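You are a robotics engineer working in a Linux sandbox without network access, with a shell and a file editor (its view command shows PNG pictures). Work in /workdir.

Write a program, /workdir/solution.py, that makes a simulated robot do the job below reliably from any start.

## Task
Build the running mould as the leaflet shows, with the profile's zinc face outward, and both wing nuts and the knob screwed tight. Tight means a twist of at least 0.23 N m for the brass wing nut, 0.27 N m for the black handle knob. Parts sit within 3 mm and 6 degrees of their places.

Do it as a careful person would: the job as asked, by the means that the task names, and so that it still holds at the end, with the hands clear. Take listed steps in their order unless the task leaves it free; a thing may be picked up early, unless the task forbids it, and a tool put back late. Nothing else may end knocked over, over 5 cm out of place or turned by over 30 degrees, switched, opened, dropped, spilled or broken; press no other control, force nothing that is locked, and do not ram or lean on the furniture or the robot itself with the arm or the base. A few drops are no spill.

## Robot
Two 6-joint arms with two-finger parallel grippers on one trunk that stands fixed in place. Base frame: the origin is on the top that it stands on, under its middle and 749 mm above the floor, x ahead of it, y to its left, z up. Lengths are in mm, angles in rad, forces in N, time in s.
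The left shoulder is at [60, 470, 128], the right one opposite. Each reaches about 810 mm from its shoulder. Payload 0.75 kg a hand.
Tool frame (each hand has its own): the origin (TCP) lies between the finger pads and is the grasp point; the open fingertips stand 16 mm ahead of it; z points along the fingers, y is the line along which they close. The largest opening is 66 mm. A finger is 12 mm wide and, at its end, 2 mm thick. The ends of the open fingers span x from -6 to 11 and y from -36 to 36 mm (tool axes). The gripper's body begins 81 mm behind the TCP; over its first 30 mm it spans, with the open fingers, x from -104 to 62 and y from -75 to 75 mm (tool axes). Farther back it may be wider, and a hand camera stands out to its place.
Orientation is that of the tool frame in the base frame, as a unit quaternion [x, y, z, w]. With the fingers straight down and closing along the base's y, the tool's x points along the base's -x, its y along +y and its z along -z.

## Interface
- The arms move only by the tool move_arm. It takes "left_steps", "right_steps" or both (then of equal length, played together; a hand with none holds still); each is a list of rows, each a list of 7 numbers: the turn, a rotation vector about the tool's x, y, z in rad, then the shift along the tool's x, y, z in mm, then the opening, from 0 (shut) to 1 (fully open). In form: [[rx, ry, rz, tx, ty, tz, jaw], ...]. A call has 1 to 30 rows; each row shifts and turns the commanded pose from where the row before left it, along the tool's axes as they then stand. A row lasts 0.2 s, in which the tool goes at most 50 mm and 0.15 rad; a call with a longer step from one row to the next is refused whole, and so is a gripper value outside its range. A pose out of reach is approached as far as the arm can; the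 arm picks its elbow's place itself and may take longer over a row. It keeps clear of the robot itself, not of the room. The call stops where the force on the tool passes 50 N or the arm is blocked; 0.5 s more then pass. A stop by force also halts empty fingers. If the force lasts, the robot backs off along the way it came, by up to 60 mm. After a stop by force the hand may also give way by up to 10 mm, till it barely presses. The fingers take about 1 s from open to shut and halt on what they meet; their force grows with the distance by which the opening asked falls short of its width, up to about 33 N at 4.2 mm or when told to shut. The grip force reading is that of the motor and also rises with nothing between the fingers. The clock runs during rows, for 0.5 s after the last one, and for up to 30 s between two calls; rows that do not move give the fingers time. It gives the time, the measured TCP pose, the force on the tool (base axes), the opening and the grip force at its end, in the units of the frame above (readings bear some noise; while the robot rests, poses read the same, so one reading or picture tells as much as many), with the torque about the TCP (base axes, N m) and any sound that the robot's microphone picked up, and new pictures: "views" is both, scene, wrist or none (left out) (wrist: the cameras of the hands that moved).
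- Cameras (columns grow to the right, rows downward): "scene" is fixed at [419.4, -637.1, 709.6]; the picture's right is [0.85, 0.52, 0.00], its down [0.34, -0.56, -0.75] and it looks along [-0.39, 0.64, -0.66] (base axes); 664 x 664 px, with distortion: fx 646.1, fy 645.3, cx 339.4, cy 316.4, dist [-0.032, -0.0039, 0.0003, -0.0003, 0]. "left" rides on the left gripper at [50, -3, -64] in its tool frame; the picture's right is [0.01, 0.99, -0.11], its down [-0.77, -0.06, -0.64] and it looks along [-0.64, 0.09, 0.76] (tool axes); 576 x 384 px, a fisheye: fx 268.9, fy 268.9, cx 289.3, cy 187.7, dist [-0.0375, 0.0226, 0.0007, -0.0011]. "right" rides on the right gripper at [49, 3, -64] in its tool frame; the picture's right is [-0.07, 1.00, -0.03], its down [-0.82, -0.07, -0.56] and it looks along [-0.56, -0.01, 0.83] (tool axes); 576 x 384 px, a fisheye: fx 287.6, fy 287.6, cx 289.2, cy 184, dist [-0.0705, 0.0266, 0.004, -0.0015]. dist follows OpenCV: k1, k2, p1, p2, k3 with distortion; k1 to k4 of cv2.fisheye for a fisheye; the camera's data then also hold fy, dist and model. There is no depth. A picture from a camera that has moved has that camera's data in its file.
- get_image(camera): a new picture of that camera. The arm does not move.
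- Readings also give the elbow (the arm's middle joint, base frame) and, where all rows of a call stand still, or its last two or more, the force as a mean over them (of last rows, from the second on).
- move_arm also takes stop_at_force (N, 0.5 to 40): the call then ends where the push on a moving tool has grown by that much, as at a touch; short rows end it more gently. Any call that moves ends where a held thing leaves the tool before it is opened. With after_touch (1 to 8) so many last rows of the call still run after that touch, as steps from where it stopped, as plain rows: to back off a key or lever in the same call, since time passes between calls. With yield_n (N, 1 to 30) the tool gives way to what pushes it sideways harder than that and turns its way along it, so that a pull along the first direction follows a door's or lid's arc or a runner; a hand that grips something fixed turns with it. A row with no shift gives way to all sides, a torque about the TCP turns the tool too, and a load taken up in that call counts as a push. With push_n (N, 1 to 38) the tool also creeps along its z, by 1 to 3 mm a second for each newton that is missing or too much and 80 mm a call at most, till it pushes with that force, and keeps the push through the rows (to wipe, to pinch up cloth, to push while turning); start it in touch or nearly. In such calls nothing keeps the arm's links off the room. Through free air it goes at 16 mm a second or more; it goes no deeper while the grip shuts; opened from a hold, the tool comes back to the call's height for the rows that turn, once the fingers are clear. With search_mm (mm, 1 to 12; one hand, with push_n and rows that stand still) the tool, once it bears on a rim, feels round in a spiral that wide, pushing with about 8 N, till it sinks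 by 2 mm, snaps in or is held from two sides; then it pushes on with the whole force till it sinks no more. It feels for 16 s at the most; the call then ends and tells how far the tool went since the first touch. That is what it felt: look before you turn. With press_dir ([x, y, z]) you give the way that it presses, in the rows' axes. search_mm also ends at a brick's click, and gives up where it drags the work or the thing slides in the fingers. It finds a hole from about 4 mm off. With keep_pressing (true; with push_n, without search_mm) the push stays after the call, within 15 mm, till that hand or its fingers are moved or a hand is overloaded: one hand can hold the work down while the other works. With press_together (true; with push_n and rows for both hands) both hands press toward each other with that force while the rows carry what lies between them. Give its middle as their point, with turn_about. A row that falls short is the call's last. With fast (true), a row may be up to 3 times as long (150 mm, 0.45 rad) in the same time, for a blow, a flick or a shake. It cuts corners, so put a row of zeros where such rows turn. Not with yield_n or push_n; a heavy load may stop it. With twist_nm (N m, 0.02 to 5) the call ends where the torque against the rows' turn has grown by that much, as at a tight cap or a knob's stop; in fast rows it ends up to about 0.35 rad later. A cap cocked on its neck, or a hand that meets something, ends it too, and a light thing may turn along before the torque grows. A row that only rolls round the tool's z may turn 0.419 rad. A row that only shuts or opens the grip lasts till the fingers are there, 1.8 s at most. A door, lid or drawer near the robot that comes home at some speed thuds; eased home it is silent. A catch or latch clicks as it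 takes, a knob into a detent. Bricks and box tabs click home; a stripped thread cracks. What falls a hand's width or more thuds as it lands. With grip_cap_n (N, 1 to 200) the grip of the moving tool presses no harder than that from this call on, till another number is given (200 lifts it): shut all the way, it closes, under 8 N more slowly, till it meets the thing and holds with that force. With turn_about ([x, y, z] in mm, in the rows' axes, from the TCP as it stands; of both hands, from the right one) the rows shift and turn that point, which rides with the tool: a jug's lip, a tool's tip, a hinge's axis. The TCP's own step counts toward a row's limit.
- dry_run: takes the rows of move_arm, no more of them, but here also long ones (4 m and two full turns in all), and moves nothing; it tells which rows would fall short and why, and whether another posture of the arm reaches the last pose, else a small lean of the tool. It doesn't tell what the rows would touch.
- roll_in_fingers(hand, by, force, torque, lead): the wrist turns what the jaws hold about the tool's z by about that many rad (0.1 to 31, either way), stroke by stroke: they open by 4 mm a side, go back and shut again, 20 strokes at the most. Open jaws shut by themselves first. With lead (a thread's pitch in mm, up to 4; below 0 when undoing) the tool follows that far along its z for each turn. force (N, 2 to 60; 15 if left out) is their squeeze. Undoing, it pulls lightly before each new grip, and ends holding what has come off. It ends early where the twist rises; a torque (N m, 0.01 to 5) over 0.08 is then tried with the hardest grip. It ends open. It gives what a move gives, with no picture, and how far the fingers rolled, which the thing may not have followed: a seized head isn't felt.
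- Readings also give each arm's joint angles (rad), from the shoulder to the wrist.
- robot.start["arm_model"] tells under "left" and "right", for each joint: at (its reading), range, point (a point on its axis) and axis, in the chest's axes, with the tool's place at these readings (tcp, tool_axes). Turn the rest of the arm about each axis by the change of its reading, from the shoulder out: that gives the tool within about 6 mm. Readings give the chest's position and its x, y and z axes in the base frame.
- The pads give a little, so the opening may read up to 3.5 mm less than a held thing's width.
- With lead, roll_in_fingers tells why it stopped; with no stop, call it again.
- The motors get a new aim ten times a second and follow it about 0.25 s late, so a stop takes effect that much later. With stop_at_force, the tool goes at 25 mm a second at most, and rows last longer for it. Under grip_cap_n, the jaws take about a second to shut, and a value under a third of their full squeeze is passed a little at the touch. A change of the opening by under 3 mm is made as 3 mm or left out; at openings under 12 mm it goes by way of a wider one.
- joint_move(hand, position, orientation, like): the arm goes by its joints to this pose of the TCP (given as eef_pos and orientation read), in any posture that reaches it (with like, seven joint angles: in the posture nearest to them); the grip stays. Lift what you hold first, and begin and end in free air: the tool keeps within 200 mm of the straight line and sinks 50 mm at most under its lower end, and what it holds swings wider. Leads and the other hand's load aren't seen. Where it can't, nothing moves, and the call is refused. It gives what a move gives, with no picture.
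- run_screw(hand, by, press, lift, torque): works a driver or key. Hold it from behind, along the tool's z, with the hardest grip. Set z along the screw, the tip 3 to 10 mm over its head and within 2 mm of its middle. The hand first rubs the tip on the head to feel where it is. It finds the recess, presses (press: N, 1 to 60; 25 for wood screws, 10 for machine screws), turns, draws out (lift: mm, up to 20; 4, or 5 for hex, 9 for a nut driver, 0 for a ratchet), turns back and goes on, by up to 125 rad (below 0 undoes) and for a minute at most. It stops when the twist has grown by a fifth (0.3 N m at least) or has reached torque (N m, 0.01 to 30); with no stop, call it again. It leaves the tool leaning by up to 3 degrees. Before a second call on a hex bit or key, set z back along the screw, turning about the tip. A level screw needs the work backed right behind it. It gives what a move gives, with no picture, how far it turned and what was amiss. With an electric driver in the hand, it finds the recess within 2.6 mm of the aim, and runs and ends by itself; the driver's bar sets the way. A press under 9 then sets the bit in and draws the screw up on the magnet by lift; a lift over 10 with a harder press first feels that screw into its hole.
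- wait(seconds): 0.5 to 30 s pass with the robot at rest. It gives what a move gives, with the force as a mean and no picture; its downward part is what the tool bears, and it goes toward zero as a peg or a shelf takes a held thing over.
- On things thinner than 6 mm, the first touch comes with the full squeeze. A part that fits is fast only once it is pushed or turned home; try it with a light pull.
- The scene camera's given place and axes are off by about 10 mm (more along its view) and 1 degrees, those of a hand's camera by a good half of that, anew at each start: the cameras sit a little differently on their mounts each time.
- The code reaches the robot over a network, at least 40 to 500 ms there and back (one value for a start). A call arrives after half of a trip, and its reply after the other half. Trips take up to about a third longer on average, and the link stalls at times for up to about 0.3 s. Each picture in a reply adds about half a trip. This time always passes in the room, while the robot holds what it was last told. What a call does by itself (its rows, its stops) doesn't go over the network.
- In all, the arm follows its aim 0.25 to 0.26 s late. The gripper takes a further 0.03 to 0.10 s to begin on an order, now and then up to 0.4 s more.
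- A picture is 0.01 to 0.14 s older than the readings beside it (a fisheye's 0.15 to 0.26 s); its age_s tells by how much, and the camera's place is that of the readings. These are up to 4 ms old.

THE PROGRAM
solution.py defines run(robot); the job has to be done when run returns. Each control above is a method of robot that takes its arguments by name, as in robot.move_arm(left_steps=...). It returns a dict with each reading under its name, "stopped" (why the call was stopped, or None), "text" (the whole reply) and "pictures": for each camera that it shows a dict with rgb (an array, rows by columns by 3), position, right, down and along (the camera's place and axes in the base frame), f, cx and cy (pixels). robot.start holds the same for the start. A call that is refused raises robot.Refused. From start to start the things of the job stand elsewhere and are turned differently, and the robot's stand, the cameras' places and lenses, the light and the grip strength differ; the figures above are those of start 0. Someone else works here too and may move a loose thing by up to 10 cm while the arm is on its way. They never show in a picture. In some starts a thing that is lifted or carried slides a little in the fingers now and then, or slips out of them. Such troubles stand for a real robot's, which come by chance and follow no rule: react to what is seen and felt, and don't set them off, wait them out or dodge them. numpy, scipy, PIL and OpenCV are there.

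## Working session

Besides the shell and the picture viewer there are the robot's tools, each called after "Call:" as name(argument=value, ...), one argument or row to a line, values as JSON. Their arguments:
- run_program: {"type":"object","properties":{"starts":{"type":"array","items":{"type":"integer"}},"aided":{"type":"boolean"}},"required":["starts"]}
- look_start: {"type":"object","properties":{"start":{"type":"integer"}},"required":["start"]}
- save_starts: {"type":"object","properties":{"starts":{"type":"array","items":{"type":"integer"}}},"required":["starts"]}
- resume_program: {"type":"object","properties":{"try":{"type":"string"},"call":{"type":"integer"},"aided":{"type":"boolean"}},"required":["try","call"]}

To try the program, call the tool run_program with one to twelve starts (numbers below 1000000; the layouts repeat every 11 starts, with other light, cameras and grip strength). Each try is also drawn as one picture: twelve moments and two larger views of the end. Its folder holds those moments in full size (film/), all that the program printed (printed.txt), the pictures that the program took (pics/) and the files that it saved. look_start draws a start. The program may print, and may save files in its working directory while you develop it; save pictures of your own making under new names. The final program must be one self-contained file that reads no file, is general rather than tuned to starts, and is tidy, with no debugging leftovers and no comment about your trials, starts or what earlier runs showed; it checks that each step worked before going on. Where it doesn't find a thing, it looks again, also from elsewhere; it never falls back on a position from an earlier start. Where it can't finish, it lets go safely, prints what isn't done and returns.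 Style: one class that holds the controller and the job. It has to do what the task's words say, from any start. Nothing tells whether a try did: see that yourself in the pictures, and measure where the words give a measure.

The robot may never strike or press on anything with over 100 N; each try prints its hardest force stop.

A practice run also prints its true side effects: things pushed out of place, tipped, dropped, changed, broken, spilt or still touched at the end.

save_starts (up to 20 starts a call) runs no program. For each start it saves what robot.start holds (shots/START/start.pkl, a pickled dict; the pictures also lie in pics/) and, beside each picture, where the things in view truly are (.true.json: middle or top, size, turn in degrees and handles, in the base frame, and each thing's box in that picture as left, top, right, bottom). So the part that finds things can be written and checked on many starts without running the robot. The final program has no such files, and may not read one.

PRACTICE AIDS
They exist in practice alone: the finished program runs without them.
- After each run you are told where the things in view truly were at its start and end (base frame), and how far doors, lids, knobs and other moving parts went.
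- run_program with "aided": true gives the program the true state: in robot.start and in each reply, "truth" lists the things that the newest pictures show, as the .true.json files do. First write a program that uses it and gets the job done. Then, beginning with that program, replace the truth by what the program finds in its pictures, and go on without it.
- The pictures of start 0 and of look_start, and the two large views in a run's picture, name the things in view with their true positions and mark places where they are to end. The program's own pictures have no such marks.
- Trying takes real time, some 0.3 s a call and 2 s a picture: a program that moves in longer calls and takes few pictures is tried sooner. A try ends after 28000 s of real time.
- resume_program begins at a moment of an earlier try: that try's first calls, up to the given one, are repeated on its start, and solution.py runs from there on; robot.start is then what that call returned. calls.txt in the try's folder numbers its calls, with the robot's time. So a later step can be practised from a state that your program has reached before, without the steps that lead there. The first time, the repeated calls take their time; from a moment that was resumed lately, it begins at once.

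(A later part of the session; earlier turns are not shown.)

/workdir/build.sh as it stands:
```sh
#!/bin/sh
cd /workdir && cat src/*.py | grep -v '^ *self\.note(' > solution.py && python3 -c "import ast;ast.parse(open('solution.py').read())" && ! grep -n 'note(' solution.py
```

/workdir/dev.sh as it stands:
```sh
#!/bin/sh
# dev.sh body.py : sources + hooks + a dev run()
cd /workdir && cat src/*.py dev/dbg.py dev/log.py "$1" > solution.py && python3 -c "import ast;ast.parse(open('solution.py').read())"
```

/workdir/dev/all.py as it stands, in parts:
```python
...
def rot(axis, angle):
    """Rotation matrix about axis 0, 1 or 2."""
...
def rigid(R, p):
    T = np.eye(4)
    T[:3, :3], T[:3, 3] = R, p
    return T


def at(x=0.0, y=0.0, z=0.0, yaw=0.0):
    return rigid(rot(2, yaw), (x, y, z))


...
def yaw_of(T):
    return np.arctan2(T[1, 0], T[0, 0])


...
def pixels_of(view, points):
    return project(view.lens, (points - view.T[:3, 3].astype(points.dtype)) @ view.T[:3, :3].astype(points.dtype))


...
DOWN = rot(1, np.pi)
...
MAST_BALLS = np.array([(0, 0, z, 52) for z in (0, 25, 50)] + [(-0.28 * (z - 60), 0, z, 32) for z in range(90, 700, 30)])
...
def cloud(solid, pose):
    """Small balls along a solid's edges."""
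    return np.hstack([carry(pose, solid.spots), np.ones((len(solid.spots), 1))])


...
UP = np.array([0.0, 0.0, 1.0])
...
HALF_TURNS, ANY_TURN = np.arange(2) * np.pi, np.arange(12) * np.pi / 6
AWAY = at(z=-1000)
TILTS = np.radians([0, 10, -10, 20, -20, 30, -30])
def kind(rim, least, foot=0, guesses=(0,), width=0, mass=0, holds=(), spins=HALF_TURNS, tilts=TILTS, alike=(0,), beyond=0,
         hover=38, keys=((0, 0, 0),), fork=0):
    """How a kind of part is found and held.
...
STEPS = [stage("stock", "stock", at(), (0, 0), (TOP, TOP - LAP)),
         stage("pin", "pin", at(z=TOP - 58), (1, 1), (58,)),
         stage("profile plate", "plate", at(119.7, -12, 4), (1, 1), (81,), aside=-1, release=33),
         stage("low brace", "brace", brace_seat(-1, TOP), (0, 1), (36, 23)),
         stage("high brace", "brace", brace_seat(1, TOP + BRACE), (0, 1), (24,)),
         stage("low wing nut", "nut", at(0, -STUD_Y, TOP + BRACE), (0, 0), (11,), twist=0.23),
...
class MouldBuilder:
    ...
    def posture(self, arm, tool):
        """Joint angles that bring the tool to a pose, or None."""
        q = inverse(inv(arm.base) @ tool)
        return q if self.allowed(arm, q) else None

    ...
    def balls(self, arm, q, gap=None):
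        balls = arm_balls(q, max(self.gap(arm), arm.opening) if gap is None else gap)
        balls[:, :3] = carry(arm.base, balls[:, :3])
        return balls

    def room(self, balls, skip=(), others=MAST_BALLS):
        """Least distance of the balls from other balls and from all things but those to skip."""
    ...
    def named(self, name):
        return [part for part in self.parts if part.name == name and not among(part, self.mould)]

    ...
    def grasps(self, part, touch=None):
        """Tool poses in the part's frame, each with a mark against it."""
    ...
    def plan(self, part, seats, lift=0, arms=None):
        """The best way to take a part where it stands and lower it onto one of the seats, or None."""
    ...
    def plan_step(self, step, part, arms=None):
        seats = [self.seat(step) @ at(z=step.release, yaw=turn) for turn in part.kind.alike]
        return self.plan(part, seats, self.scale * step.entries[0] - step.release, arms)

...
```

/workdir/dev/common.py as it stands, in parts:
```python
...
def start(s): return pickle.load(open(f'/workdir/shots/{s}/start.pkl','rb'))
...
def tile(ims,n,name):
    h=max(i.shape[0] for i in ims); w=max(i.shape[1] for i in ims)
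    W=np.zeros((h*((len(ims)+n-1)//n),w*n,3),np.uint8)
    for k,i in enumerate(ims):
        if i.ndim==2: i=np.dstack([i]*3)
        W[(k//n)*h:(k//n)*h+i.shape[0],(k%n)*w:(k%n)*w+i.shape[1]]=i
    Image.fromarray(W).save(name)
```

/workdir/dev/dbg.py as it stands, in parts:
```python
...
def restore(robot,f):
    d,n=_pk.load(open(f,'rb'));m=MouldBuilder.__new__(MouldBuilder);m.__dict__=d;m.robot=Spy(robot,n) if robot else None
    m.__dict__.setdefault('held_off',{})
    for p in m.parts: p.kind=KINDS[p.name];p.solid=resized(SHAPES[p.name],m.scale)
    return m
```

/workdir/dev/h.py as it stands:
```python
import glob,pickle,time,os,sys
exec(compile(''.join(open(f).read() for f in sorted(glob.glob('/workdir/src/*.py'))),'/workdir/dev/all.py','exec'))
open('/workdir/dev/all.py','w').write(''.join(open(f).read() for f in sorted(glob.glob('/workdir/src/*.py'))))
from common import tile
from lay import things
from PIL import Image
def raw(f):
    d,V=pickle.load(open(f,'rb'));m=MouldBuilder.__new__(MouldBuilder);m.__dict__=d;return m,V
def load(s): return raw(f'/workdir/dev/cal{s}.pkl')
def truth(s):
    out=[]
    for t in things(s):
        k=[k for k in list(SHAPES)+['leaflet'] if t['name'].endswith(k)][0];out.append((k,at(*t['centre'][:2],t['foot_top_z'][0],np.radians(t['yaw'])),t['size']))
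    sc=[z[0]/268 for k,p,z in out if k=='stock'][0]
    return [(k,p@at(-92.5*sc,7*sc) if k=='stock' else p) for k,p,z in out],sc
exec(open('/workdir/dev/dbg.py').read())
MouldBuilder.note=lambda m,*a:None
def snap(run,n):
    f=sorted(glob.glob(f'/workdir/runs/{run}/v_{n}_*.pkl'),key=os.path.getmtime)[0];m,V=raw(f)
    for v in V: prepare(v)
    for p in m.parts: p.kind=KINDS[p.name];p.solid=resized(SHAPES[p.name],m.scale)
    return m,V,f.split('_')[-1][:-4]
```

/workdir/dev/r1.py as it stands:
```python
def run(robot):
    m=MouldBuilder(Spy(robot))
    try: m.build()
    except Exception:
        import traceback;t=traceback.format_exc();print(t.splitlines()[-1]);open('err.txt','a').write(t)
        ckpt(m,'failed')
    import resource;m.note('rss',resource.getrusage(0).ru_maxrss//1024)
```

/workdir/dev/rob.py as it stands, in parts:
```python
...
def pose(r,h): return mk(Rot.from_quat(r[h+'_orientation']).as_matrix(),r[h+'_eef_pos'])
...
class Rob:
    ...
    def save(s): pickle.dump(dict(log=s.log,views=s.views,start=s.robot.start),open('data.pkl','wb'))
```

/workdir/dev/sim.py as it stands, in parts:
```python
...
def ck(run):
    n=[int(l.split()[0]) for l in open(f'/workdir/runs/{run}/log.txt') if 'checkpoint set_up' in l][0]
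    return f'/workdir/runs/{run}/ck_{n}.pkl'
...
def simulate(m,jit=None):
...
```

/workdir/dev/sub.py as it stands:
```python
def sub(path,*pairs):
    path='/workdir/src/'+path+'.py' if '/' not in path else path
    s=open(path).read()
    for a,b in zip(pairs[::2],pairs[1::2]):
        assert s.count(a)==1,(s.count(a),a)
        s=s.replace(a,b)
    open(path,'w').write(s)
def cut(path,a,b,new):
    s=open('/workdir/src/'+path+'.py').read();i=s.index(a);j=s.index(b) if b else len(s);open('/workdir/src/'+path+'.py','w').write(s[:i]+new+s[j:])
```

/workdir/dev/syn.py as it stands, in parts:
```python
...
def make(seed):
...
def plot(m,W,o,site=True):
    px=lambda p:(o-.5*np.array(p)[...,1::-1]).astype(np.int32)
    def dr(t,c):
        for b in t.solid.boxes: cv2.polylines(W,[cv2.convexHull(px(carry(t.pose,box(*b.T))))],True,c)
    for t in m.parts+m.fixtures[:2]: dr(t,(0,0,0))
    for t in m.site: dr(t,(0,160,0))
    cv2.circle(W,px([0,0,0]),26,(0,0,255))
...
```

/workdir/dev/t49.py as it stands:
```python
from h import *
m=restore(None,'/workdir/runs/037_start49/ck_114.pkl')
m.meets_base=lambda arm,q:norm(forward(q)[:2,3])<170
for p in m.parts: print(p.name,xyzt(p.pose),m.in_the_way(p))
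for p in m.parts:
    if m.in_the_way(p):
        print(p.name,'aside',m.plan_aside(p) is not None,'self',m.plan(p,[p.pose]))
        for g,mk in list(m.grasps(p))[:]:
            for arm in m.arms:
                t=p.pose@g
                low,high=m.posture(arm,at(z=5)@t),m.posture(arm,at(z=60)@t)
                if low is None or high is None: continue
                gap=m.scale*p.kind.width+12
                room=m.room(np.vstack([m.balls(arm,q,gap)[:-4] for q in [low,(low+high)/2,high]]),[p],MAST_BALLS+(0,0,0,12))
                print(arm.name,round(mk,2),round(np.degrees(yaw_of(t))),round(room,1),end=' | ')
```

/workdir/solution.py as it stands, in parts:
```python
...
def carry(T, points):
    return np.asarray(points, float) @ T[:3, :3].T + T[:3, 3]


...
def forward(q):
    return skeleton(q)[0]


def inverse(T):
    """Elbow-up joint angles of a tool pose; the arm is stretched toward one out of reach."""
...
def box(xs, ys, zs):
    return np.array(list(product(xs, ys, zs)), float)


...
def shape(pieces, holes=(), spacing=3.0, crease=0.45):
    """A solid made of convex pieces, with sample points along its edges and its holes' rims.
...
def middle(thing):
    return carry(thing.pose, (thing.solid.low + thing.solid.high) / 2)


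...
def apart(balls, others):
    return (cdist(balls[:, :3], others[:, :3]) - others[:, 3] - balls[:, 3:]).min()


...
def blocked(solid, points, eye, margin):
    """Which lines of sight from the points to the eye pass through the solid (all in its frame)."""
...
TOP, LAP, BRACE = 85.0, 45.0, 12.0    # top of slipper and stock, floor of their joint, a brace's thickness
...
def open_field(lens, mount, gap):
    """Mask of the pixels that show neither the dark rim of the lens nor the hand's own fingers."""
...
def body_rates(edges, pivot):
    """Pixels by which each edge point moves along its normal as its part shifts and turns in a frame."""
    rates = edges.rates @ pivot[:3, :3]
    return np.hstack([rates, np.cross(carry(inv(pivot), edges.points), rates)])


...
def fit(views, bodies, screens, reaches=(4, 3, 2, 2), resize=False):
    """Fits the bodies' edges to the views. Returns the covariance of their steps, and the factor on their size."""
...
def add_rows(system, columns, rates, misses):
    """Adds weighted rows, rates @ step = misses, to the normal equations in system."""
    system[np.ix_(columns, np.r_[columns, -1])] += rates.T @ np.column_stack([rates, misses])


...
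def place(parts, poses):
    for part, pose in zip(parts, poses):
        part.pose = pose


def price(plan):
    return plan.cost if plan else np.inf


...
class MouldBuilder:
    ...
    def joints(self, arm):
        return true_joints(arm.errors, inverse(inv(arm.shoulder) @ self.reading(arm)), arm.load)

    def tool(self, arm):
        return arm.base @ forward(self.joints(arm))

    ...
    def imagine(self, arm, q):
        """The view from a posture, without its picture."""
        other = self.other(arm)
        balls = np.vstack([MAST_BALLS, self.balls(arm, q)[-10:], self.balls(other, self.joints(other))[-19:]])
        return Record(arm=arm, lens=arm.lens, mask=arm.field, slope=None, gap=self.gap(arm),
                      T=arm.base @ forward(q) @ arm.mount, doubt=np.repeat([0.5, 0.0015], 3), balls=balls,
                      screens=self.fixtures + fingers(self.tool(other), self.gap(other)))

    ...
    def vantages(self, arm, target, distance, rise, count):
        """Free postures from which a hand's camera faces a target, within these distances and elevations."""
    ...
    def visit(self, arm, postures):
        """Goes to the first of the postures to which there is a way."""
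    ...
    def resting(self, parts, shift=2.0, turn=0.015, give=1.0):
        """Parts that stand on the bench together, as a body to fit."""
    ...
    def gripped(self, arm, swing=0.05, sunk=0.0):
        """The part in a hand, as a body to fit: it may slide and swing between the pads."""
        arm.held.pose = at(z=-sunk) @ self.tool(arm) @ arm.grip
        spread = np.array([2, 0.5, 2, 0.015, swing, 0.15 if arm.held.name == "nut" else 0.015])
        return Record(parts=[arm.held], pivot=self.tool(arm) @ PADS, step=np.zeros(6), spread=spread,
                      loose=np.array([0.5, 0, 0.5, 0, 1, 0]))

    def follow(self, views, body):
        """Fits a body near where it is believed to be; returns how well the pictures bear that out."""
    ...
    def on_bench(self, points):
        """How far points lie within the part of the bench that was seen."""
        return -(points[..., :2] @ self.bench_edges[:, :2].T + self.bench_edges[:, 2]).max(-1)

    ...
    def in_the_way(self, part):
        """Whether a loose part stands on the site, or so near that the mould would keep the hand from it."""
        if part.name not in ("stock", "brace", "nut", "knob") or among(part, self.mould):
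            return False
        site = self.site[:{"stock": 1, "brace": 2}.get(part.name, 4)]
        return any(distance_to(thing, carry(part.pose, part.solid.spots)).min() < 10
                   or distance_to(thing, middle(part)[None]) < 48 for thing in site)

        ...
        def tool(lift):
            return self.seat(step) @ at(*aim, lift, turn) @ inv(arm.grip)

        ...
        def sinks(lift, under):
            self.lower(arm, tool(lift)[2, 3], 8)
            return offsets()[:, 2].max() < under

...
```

```bash
cd /workdir/dev && python3 - <<'EOF'
from sub import sub
sub('05_job','''def kind(rim, least, foot=0, guesses=(0,), width=0, mass=0, holds=(), spins=HALF_TURNS, tilts=TILTS, alike=(0,), beyond=0,
         hover=38, keys=((0, 0, 0),), fork=0):''','''def kind(rim, least, foot=0, guesses=(0,), width=0, mass=0, holds=(), spins=HALF_TURNS, slants=(0,), alike=(0,),
         beyond=0, hover=38, keys=((0, 0, 0),), fork=0):''',
'''holds: where it is pinched, with the hand at one of the spins
    and tilts, and the fingertips so far beyond;''','''holds: where it is pinched, with the hand at one of the spins
    or a slant off it, and the fingertips so far beyond;''',
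'''spins=HALF_TURNS + np.pi / 2, tilts=(0,)),''','''spins=HALF_TURNS + np.pi / 2),''',
'''holds=[(0, 0, 1)], alike=ANY_TURN, fork=2.5),''','''holds=[(0, 0, 1)], slants=(0, 0.5, -0.5),
                alike=ANY_TURN, fork=2.5),''')
sub('12_plan','''        for (rank, hold), spin, tilt in product(enumerate(touch.holds), touch.spins, touch.tilts):
            pinch = rigid(rot(2, spin) @ DOWN @ rot(1, tilt), self.scale * np.array(hold) + (0, 0, 5 * abs(tilt)))
''','''        for (rank, hold), spin, slant, tilt in product(enumerate(touch.holds), touch.spins, touch.slants, TILTS):
            pinch = rigid(rot(2, spin + slant) @ DOWN @ rot(1, tilt), self.scale * np.array(hold) + 5 * abs(tilt) * UP)
''','''0.15 * ((rank + 1) // 2) + 1.5 * abs(tilt)''','''0.15 * ((rank + 1) // 2) + 1.5 * abs(tilt) + 2 * abs(slant)''')
EOF
python3 syn.py "[69,81]"; python3 sim.py 037_start49; python3 t49.py | grep aside | cut -c1-80
cat > nutmap.py <<'EOF'
from syn import *
m=restore(None,ck('037_start45'));m.errand=None;m.site=[]
simulate(m)
knob,n1,n2=m.mould[-1],m.mould[-2],m.mould[-3];m.mould=m.mould[:6]
R=np.random.default_rng(0)
W=np.full((400,1200,3),255,np.uint8)
for j,(p,st) in enumerate(((n1,STEPS[5]),(knob,STEPS[7]))):
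    for t in (knob,n1,n2): t.pose=AWAY
    o=np.array([300+600*j,220]);plot(m,W,o);cnt=[0,0,0]
    for i in range(350):
        p.pose=at(R.uniform(20,290),R.uniform(-150,400),m.bench,R.uniform(0,6.3))
        if m.room(cloud(p.solid,p.pose),[p])<10: continue
        k=0 if m.plan_step(st,p) else 1 if m.plan(p,[p.pose]) else 2;cnt[k]+=1
        cv2.circle(W,(o-.5*p.pose[1::-1,3]).astype(int),3,[(0,180,0),(0,0,255),(255,0,0)][k],-1)
    print(p.name,cnt)
Image.fromarray(W).save('a.png')
EOF
python3 nutmap.py
```

```text
69 1.05 22s *nut:r1.9/10 *sli:r0.0/0 [184 -43 100] sto:l0.0/0 pin:r0.1/0 pla:l0.7/10 bra:r0.2/0 bra:r0.2/0 nut:r0.1/0 (r0.5) nut:l0.1/0 (l0.5) kno:l0.1/0 (l0.4)
81 1.05 2s FAIL there is no room to build the mould
49 5 0.93 26s *sli:r0.0/0 [ 228   -1 -150] sto:l0.0/0 pin:l0.0/0 pla:l0.0/0 bra:r0.2/0 bra:r0.2/0 nut:l0.1/0 (l0.4) nut:r1.5/10 (r0.4) kno:l0.3/10 (r0.7)
nut aside True self namespace(cost=np.float64(1.8365194849065678), part=namespac
nut [179, 0, 32]
knob [173, 0, 10]
```

View /workdir/dev/a.png

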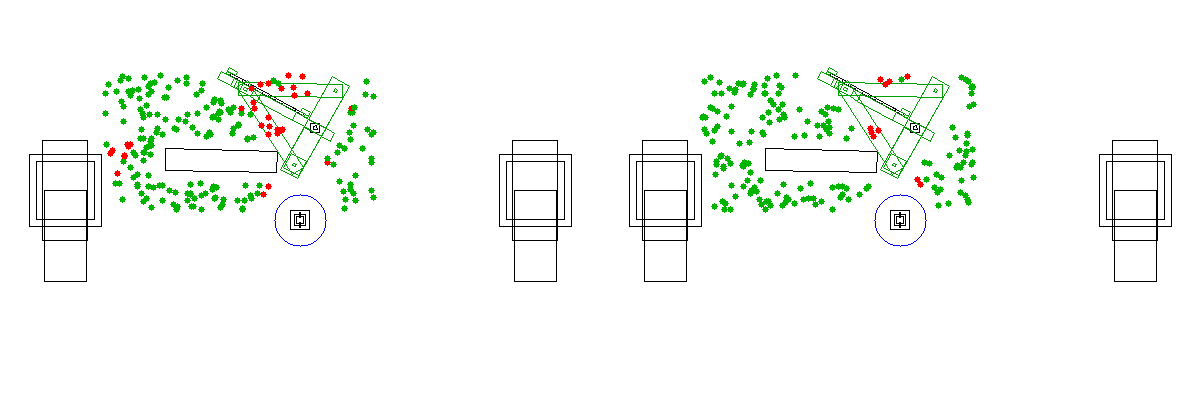

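```bash
cd /workdir/dev && cat > t81.py <<'EOF'
from syn import *
m=make(81);p=m.named('slipper')[0];arm=m.arms[1]
for g,mk in m.grasps(p):
    t=p.pose@g
    low,high=m.posture(arm,at(z=5)@t),m.posture(arm,at(z=60)@t)
    if low is None or high is None: print('noreach');continue
    gap=m.scale*p.kind.width+12
    B=np.vstack([m.balls(arm,q,gap)[:-4] for q in [low,(low+high)/2,high]]);M=MAST_BALLS+(0,0,0,12)
    D=cdist(B[:,:3],M[:,:3])-M[:,3]-B[:,3:];i,j=np.unravel_index(D.argmin(),D.shape)
    print(round(mk,2),t[:3,2].round(2),round(np.degrees(yaw_of(t))),round(m.room(B,[p],M),1),B[i].round(),M[j])
EOF
python3 t81.py
```

```text
0.0 [ 0.  0. -1.] -172 -6.1 [ 27. -61.  92.  21.] [ 0.  0. 50. 64.]
```

```bash
cd /workdir/dev && cat > mast.py <<'EOF'
from h import *
ims=[]
best=[]
for run in ('037_start45','037_start47'):
  for f in glob.glob(f'/workdir/runs/{run}/v_*.pkl'):
    m,V=raw(f)
    for v in V:
        px=pixels_of(v,np.array([[0,0,40.]]))[0]
        if 130<px[0]<440 and 60<px[1]<300: best.append((norm(v.T[:3,3]-(0,0,40))+1.5*v.T[2,3],v))
best.sort(key=first)
for _,v in best[:4]:
    im=cv2.resize((255*(v.lens['rgb']/255)**.6).astype(np.uint8),None,fx=2,fy=2,interpolation=cv2.INTER_CUBIC)
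    for r,z in ((52,0),(52,25),(52,50),(30,75)):
        a=np.arange(90)*np.pi/45;P=np.c_[r*np.cos(a),r*np.sin(a),z+0*a]
        for p in (pixels_of(v,P)*2+.5).round().astype(int): cv2.circle(im,p,1,(0,255,255),-1)
    c=(pixels_of(v,np.array([[0,0,40.]]))[0]*2).astype(int).clip((220,200),(1152-220,768-200))
    ims.append(im[c[1]-200:c[1]+200,c[0]-220:c[0]+220])
tile(ims,4,'a.png')
EOF
python3 mast.py
```

```text
(no output)
```

View /workdir/dev/a.png

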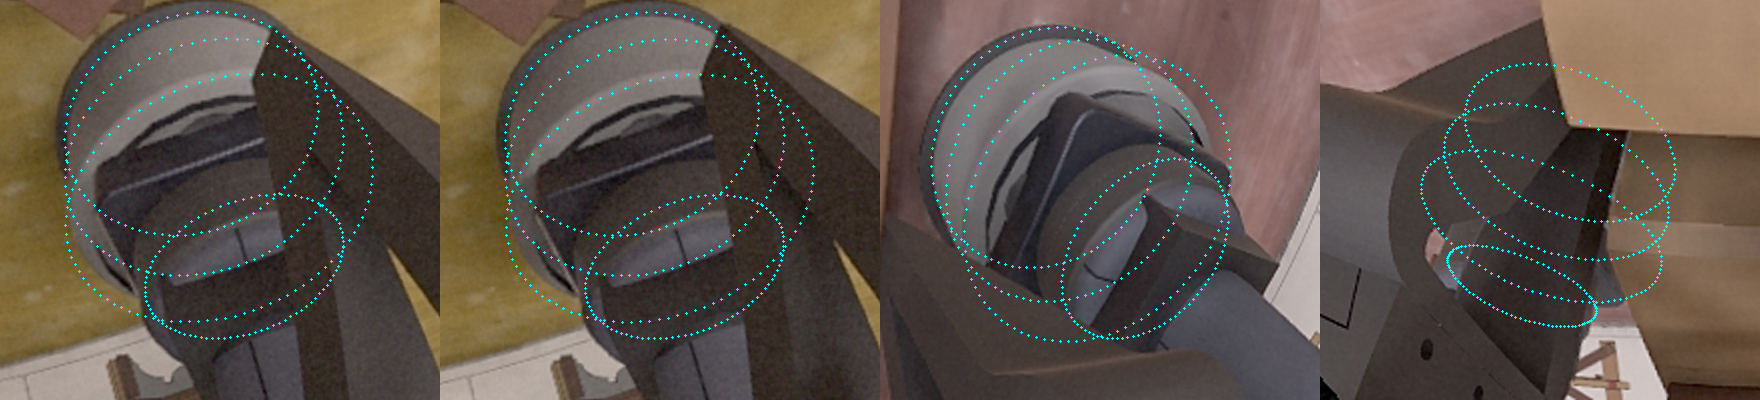

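```bash
cd /workdir/dev && python3 - <<'EOF'
from sub import sub
sub('01_geom','''MAST_BALLS = np.array([(0, 0, z, 52) for z in (0, 25, 50)] + [(-0.28 * (z - 60), 0, z, 32) for z in range(90, 700, 30)])''',
'''MAST_BALLS = np.array([(0, 0, 0, 54), (0, 0, 30, 54), (0, 0, 60, 39)]
                      + [(-0.28 * (z - 60), 0, z, 32) for z in range(90, 700, 30)])''')
EOF
python3 t81.py; python3 syn.py "[81]"; cat ../src/04_calib.py
```

```text
0.0 [ 0.  0. -1.] -172 0.6 [ 27. -57. 112.  26.] [-8.4  0.  90.  44. ]
81 1.05 51s *sli:r2.1/0 [ 260  -31 -160] sto:l0.6/0 pin:l0.3/10 pla:l0.3/0 bra:r0.2/0 bra:r0.2/0 nut:l0.3/10 (l0.3) nut:l0.9/30 (r0.5) kno:l0.5/10 (r0.4)
# ---------------------------------------------------------------- calibration on the bench's grain

# Postures of the right arm, mirrored for the left, that show its half of the bench and exercise every joint.
SURVEY = np.array([(0.99, 0.02, 1.54, -0.16, 1.74, -2.26), (1.11, -0.23, 1.88, -0.43, 1.78, -0.58),
                   (2.3, 0.05, 1.7, -0.95, 1.82, -0.89), (2.37, -0.16, 1.99, -0.44, 2.04, -1.14),
                   (2.39, -0.69, 2.19, -0.33, 1.19, 2.31), (1.44, -0.16, 1.78, 0.42, 2.0, 1.25),
                   (1.31, 0.45, 0.89, 0.56, 1.89, 1.82), (1.12, -0.04, 1.7, 0.59, 1.42, 2.57),
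                   (0.83, -0.7, 2.2, 0.85, 1.47, 2.2), (0.93, -0.58, 1.92, 0.28, 1.49, 0.51)])
# Spread of an arm's errors: joint zeros, give under weight, the camera's seat, the shoulder's seat.
ERROR_SPREAD = np.array([[0.015] * 3 + [0.04] * 3, [0.002] * 6, [5] * 3 + [0.006] * 3, [3] * 3 + [0.005, 0.005, 1e-6]])


def marks_in_square(view, corner):
    """Strength, seeming place, angle and looks of each small mark that a view shows in a square of the bench."""
    grid = level_grid(corner, corner + 480, 0, 1)
    pixels = pixels_of(view, grid)
    grain = sample(blur(np.log(view.lens["rgb"].mean(2, dtype=np.float32) + 8), 0.7), pixels)
    grain -= blur(grain, 10)
    usable = cv2.erode(sample(view.mask, pixels) * (np.abs(grain) < 0.4), np.ones((13, 13)))
    usable[view.T[2, 3] < 0.4 * norm(grid - view.T[:3, 3], axis=2)] = 0
    picture = np.clip(128 + 500 * grain, 0, 255).astype(np.uint8)
    marks, looks = cv2.SIFT_create(contrastThreshold=0.02).detectAndCompute(picture, np.pad(usable[30:-30, 30:-30], 30))
    return [(mark.response, (*(mark.pt + corner - 0.25), 0), np.radians(mark.angle), looks[i])
            for i, mark in enumerate(marks) if mark.size < 14]


def grain_marks(view):
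    """Distinct marks in a view of the bench: where they seem to lie, their looks, and the rays to them."""
    marks = [mark for offset in product((450, 30), repeat=2) for mark in marks_in_square(view, view.T[:2, 3] - offset)]
    marks = sorted(marks, key=first, reverse=True)[:700]
    places, angles, looks = (np.array([mark[k] for mark in marks]) for k in (1, 2, 3))
    return Record(places=places, angles=angles, looks=looks, rays=unit(carry(inv(view.T), places.reshape(-1, 3))))


def shared_marks(a, b):
    """The rays of two views to the marks that both show, or None."""
    if min(len(a.places), len(b.places)) < 10:
        return None
    pairs = [(x.queryIdx, x.trainIdx) for x, y in cv2.BFMatcher().knnMatch(a.looks, b.looks, 2)
             if x.distance < 0.8 * y.distance]
    i, j = np.array(pairs, int).reshape(-1, 2).T
    likely = (norm(a.places[i] - b.places[j], axis=1) < 110) & (np.abs(wrap(a.angles[i] - b.angles[j])) < 0.4)
    i, j = i[likely], j[likely]
    if len(i) < 8:
        return None
    agree = cv2.findHomography(a.places[i, :2], b.places[j, :2], cv2.RANSAC, 2)[1].ravel() > 0
    return (a.rays[i[agree][:80]], b.rays[j[agree][:80]]) if agree.sum() >= 8 else None


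def landing(view, rays, bench):
    """Where rays meet the bench, how that changes with the camera's pose, and a pixel's size there."""
    rays = rays @ view.T[:3, :3].T
    length = (bench - view.T[2, 3]) / rays[:, 2]
    lever = rays * length[:, None]
    shift = np.dstack([np.tile(np.eye(2), (len(rays), 1, 1)), -rays[:, :2] / rays[:, 2:]])
    size = length / view.lens["f"] / np.abs(rays[:, 2])**0.5
    return view.T[:2, 3] + lever[:, :2], np.dstack([shift, np.cross(lever[:, None], shift)]), size


def joint_readings(arm, lens):
    return inverse(inv(arm.shoulder) @ camera_pose(lens) @ inv(arm.bracket))


def true_joints(errors, q, load=0.0):
    return q + errors[0] + errors[1] * weight_torque(q, load)


def true_camera(arm, errors, q):
    """The camera's pose at the joint readings q, and how it changes with each of the arm's errors."""
    base = nudge(arm.shoulder, errors[3])
    tool, points, axes = skeleton(true_joints(errors, q))
    camera = tool @ nudge(arm.bracket, errors[2])
    joints = np.hstack([np.cross(axes, camera[:3, 3] - points), axes]).T
    shoulder = np.eye(6)
    shoulder[:3, 3:] = np.cross(np.eye(3), camera[:3, 3]).T
    return base @ camera, np.hstack([joints, joints * weight_torque(q), np.kron(np.eye(2), tool[:3, :3]), shoulder])


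def add_rows(system, columns, rates, misses):
    """Adds weighted rows, rates @ step = misses, to the normal equations in system."""
    system[np.ix_(columns, np.r_[columns, -1])] += rates.T @ np.column_stack([rates, misses])


def adjust(arms, views):
    """Finds the arms' errors and the views' poses; returns the bench's height and the marks that lie on it."""
    grain = [grain_marks(view) for view in views]
    links = [(i, j, rays) for i in range(len(views)) for j in range(i) if (rays := shared_marks(grain[i], grain[j]))]
    count, bench = 6 * len(views) + 24 * len(arms) + 1, 0.0
    slots = {arm.name: 6 * len(views) + 24 * k + np.arange(24) for k, arm in enumerate(arms)}
    for doubt in (60, 30, 15, 8, 4, 2, 1, 0.6, 0.5, 0.5, 0.5):
        system, marks = np.zeros((count, count + 1)), [np.zeros((0, 2))]
        for i, j, rays in links:
            (p, one, a), (q, two, b) = landing(views[i], rays[0], bench), landing(views[j], rays[1], bench)
            size = np.hypot(a, b)
            one[:, :, 2] -= (p - q) * ((a / size)**2 / (views[i].T[2, 3] - bench))[:, None]
            two[:, :, 2] += (p - q) * ((b / size)**2 / (views[j].T[2, 3] - bench))[:, None]
            off = norm(p - q, axis=1) / size
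            weight = 1 / (1 + (off / (2 * doubt))**2) / max(0.35, doubt / 2) / size
            rates = np.dstack([one, -two, (two - one)[:, :, 2]]) * weight[:, None, None]
            add_rows(system, np.r_[6 * i:6 * i + 6, 6 * j:6 * j + 6, count - 1], rates.reshape(-1, 13),
                     ((q - p) * weight[:, None]).ravel())
            if np.median(off) < 1:
                marks.append(p[off < 1])
        for k, view in enumerate(views):
            camera, rates = true_camera(view.arm, view.arm.errors, joint_readings(view.arm, view.lens))
            trust = 1 / np.repeat([0.35, 0.001], 3)
            trust /= np.sqrt(1 + (norm(differ(camera, view.T) * trust) / (7 * doubt))**4)
            add_rows(system, np.r_[6 * k:6 * k + 6, slots[view.arm.name]],
                     np.hstack([np.eye(6), -rates]) * trust[:, None], differ(camera, view.T) * trust)
        for arm in arms:
            add_rows(system, slots[arm.name], np.diag(1 / ERROR_SPREAD.ravel()), -(arm.errors / ERROR_SPREAD).ravel())
        add_rows(system, [count - 1], np.array([[0.1]]), [-0.1 * bench])
        step = np.linalg.solve(system[:, :-1], system[:, -1])
        bench += step[-1]
        for k, view in enumerate(views):
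            view.T = nudge(view.T, step[6 * k:6 * k + 6])
        for arm in arms:
            arm.errors = arm.errors + step[slots[arm.name]].reshape(4, 6)
            arm.mount, arm.base = nudge(arm.bracket, arm.errors[2]), nudge(arm.shoulder, arm.errors[3])
    return bench, np.vstack(marks)
```

```bash
cd /workdir; grep -vn 'self\.note(' src/*.py | awk -F: '{s=$0; sub(/^[^:]*:[0-9]*:/,"",s); if(length(s)>120) print $1":"$2": "s}' | sed 's/src\///'
```

```text
02_shapes.py:117:     lips = [np.vstack([box(xs, (-23, -15), (0, 75)), box(xs, (-23, -17.7), (80,))]) for xs in ((23.5, 42.5), (197, 216))]
02_shapes.py:143:     knuckle = blade[4:] + [(-13, 9.4, -75), (31, 7.3, -55), (-13, 32, -75), (24, 32, -46), (27, 32, -62), (-13, 32, -46)]
03_edges.py:63:         seen[seen] = ~blocked(screen.solid, carry(back, points[seen]), carry(back, eye), -0.05 if screen is part else 0.3)
03_edges.py:160:                 add_rows(system, np.r_[6 * b:6 * b + 6, edges.view.slots, len(total) - 1], rates * weight[:, None], miss * weight)
05_job.py:14:     or a slant off it, and the fingertips so far beyond; hover: how high over its hold the hand takes aim; alike: turns that
05_job.py:21:     "brace": kind(BRACE, 0.55, width=26, mass=0.04, holds=[(x, 0, 1.5) for x in (0, 20, -20, 40, -40, 62, -62)], alike=HALF_TURNS,
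05_job.py:30:     "knob": kind(42, 0.45, width=38, mass=0.04, holds=[(0, 0, 42)], spins=ANY_TURN, alike=ANY_TURN, beyond=13, fork=-5.5),
10_motion.py:158:         count = 8 * max(norm(steps[:, :3], axis=1).max() / (22 if arm.held else 34), norm(steps[:, 3:], axis=1).max() / 0.135)
11_sight.py:79:             results.append((self.follow(views, body) - 0.02 * (width - 1), [part.pose for part in body.parts], body.step))
11_sight.py:135:             postures.sort(key=lambda q: -min((norm((arm.base @ forward(q) @ arm.mount - view.T)[:3, 3]) for view in views), default=0))
12_plan.py:91:                         room = apart(self.balls(helper, inverse(inv(helper.base) @ handle.pose @ grasp), handle.kind.width), swept)
12_plan.py:93:                             best = Record(cost=cost, arm=arm, start=inv(stud) @ tool, hold=Record(arm=helper, part=handle, grasp=grasp))
12_plan.py:119:             if far < 680 and self.on_bench(balls).min() > 15 and abs(balls[:, 1]).max() < 355 and not self.in_the_way(part):
12_plan.py:122:             if room > 5 and len(fitting) < 12 and (not step or (onward := self.plan_step(step, part)) and onward.cost < 2.5):
12_plan.py:141:             if self.room(balls, [part]) > 5 and self.on_bench(middle(part)) > 50 and (onward := self.plan_step(step, part)):
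13_hand.py:22:         """Comes down to a pose afresh until, for all the joints' friction, key points of the tool are over their places."""
13_hand.py:32:             if norm(off[:, :2], axis=1).max() < tolerance * (1 + attempt / 8) and norm(miss) < 0.03 * tolerance * (1 + attempt / 8):
13_hand.py:41:         """Lowers the tool in short steps to a height, or till it pushes with this force; returns how far short it is."""
13_hand.py:44:         while (short := self.tool(arm)[2, 3] - height) > 0.7 and (sunk := sunk + int(np.clip(2 * short, 3, 10))) < len(way):
13_hand.py:194:             covariance = fit([self.imagine(arm, self.joints(arm)), self.imagine(watcher, q)], bodies, self.parts, (2,))[0]
13_hand.py:196:             rates = np.hstack([sign * body_rates(Record(points=points.repeat(3, 0), rates=np.tile(np.diag([1, 1, 0.5]), (len(points), 1))),
13_hand.py:255:             if all(sinks(entry - 8, entry - 2.5) for entry in entries) and (step.twist or sinks(step.release or -2, step.release + 8)):
13_hand.py:278:         """Whether a part that a hand has just left sits right: seen from where the hands are, or else from all round."""
13_hand.py:326:         """Has one hand hold the mould and sets the other round a part on its stud; returns it and its strokes' start."""
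```

```bash
cd /workdir/dev && python3 - <<'EOF'
from sub import sub
sub('02_shapes','''    lips = [np.vstack([box(xs, (-23, -15), (0, 75)), box(xs, (-23, -17.7), (80,))]) for xs in ((23.5, 42.5), (197, 216))]
''','''    lips = [np.vstack([box(xs, (-23, -15), (0, 75)), box(xs, (-23, -17.7), (80,))])
            for xs in ((23.5, 42.5), (197, 216))]
''','''    knuckle = blade[4:] + [(-13, 9.4, -75), (31, 7.3, -55), (-13, 32, -75), (24, 32, -46), (27, 32, -62), (-13, 32, -46)]
    return shape([np.array(piece, float) * (1, side, 1) for piece in (blade, knuckle)])
''','''    knuckle = [(-13, 9.4, -75), (31, 7.3, -55), (-13, 32, -75), (24, 32, -46), (27, 32, -62), (-13, 32, -46)]
    return shape([np.array(piece, float) * (1, side, 1) for piece in (blade, blade[4:] + knuckle)])
''')
sub('03_edges','''        back = inv(screen.pose)
        seen[seen] = ~blocked(screen.solid, carry(back, points[seen]), carry(back, eye), -0.05 if screen is part else 0.3)
''','''        back, margin = inv(screen.pose), -0.05 if screen is part else 0.3
        seen[seen] = ~blocked(screen.solid, carry(back, points[seen]), carry(back, eye), margin)
''','''                add_rows(system, np.r_[6 * b:6 * b + 6, edges.view.slots, len(total) - 1], rates * weight[:, None], miss * weight)
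''','''                columns = np.r_[6 * b:6 * b + 6, edges.view.slots, len(total) - 1]
                add_rows(system, columns, rates * weight[:, None], miss * weight)
''')
from sub import cut
cut('05_job','    rim: height of the edges','    return Record(**locals())\n\n\nKINDS','''    rim: the height of the edges that it is sought by; least: the support that shows it to be there;
    foot: the height at which it stands; guesses: the turns that its rim doesn't tell apart;
    holds: where it is pinched, with the hand at one of the spins or a slant off it, and the fingertips so far beyond;
    hover: how high over its hold the hand takes aim; alike: the turns that leave it as it was;
    keys: the points that have to meet their places in the mould; fork: the play of the jaws that spin it."""
''')
sub('05_job','''    "brace": kind(BRACE, 0.55, width=26, mass=0.04, holds=[(x, 0, 1.5) for x in (0, 20, -20, 40, -40, 62, -62)], alike=HALF_TURNS,
                  keys=''','''    "brace": kind(BRACE, 0.55, width=26, mass=0.04, holds=[(x, 0, 1.5) for x in (0, 20, -20, 40, -40, 62, -62)],
                  alike=HALF_TURNS, keys=''','''spins=ANY_TURN, alike=ANY_TURN, beyond=13, fork=-5.5),''','''spins=ANY_TURN, alike=ANY_TURN,
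                 beyond=13, fork=-5.5),''')
sub('10_motion','''        count = 8 * max(norm(steps[:, :3], axis=1).max() / (22 if arm.held else 34), norm(steps[:, 3:], axis=1).max() / 0.135)
''','''        shift, turn = norm(steps[:, :3], axis=1).max(), norm(steps[:, 3:], axis=1).max()
        count = 8 * max(shift / (22 if arm.held else 34), turn / 0.135)
''')
sub('11_sight','''            results.append((self.follow(views, body) - 0.02 * (width - 1), [part.pose for part in body.parts], body.step))
            place(body.parts, start)
            if results[-1][0] > 1.4 * least:
                break
        _, poses, body.step = max(results, key=lambda result: result[0])
''','''            merit = self.follow(views, body) - 0.02 * (width - 1)
            results.append((merit, [part.pose for part in body.parts], body.step))
            place(body.parts, start)
            if merit > 1.4 * least:
                break
        _, poses, body.step = max(results, key=first)
''','''        views = []
        for _ in range(4):
            postures = self.vantages(arm, target, distance, rise, 12)
            postures.sort(key=lambda q: -min((norm((arm.base @ forward(q) @ arm.mount - view.T)[:3, 3]) for view in views), default=0))
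            if self.visit(arm, postures):
''','''        views = []

        def novelty(q):
            eye = arm.base @ forward(q) @ arm.mount
            return min((norm((eye - view.T)[:3, 3]) for view in views), default=0)

        for _ in range(4):
            if self.visit(arm, sorted(self.vantages(arm, target, distance, rise, 12), key=novelty, reverse=True)):
''')
sub('12_plan','''                        room = apart(self.balls(helper, inverse(inv(helper.base) @ handle.pose @ grasp), handle.kind.width), swept)
                        if room > 15 and (cost := cost + mark + 2 * np.exp(-room / 12)) < best.cost:
                            best = Record(cost=cost, arm=arm, start=inv(stud) @ tool, hold=Record(arm=helper, part=handle, grasp=grasp))
''','''                        q = inverse(inv(helper.base) @ handle.pose @ grasp)
                        room = apart(self.balls(helper, q, handle.kind.width), swept)
                        if room > 15 and (cost := cost + mark + 2 * np.exp(-room / 12)) < best.cost:
                            hold = Record(arm=helper, part=handle, grasp=grasp)
                            best = Record(cost=cost, arm=arm, start=inv(stud) @ tool, hold=hold)
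''','''            if far < 680 and self.on_bench(balls).min() > 15 and abs(balls[:, 1]).max() < 355 and not self.in_the_way(part):
''','''            within = far < 680 and self.on_bench(balls).min() > 15 and abs(balls[:, 1]).max() < 355
            if within and not self.in_the_way(part):
''','''        for room, part.pose in sorted(spots, key=lambda spot: -spot[0]):
            if room > 5 and len(fitting) < 12 and (not step or (onward := self.plan_step(step, part)) and onward.cost < 2.5):
''','''        for room, part.pose in sorted(spots, key=first, reverse=True):
            if room > 5 and len(fitting) < 12 and (not step or price(self.plan_step(step, part)) < 2.5):
''','''            if self.room(balls, [part]) > 5 and self.on_bench(middle(part)) > 50 and (onward := self.plan_step(step, part)):
''','''            free = self.room(balls, [part]) > 5 and self.on_bench(middle(part)) > 50
            if free and (onward := self.plan_step(step, part)):
''')
sub('13_hand','''        """Comes down to a pose afresh until, for all the joints' friction, key points of the tool are over their places."""''',
'''        """Comes down to a pose afresh until, for all the joints' friction, key points of the tool are in place."""''',
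'''            if norm(off[:, :2], axis=1).max() < tolerance * (1 + attempt / 8) and norm(miss) < 0.03 * tolerance * (1 + attempt / 8):
''','''            if max(norm(off[:, :2], axis=1).max(), norm(miss) / 0.03) < tolerance * (1 + attempt / 8):
''','''        """Lowers the tool in short steps to a height, or till it pushes with this force; returns how far short it is."""''',
'''        """Lowers the tool step by step to a height, or till it pushes with this force; returns how far short it is."""''',
'''        while (short := self.tool(arm)[2, 3] - height) > 0.7 and (sunk := sunk + int(np.clip(2 * short, 3, 10))) < len(way):
''','''        while (short := self.tool(arm)[2, 3] - height) > 0.7:
            sunk += int(np.clip(2 * short, 3, 10))
            if sunk >= len(way):
                break
''','''        arm.field = open_field(arm.lens, arm.mount, self.gap(arm))

        def uncertainty(q):
            bodies = [self.gripped(arm), self.resting(self.mould, give=2)]
            covariance = fit([self.imagine(arm, self.joints(arm)), self.imagine(watcher, q)], bodies, self.parts, (2,))[0]
            place(self.parts, poses)
            rates = np.hstack([sign * body_rates(Record(points=points.repeat(3, 0), rates=np.tile(np.diag([1, 1, 0.5]), (len(points), 1))),
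                                                 body.pivot) for sign, body in zip((1, -1), bodies)])
''','''        keys = Record(points=points.repeat(3, 0), rates=np.tile(np.diag([1, 1, 0.5]), (len(points), 1)))
        arm.field = open_field(arm.lens, arm.mount, self.gap(arm))

        def uncertainty(q):
            held, mould = self.gripped(arm), self.resting(self.mould, give=2)
            views = [self.imagine(arm, self.joints(arm)), self.imagine(watcher, q)]
            covariance = fit(views, [held, mould], self.parts, (2,))[0]
            place(self.parts, poses)
            rates = np.hstack([body_rates(keys, held.pivot), -body_rates(keys, mould.pivot)])
''','''            if all(sinks(entry - 8, entry - 2.5) for entry in entries) and (step.twist or sinks(step.release or -2, step.release + 8)):
''','''            entered = all(sinks(entry - 8, entry - 2.5) for entry in entries)
            if entered and (step.twist or sinks(step.release or -2, step.release + 8)):
''','''        """Whether a part that a hand has just left sits right: seen from where the hands are, or else from all round."""''',
'''        """Whether a part that a hand has just left sits right, seen from where the hands are or from all round."""''',
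'''        """Has one hand hold the mould and sets the other round a part on its stud; returns it and its strokes' start."""''',
'''        """Has one hand hold the mould and sets the other round a part; returns that arm and its strokes' start."""''')
EOF
cd .. && ./build.sh && awk 'length>120' solution.py; ./dev.sh dev/r1.py && echo ok
```

```text
ok
```

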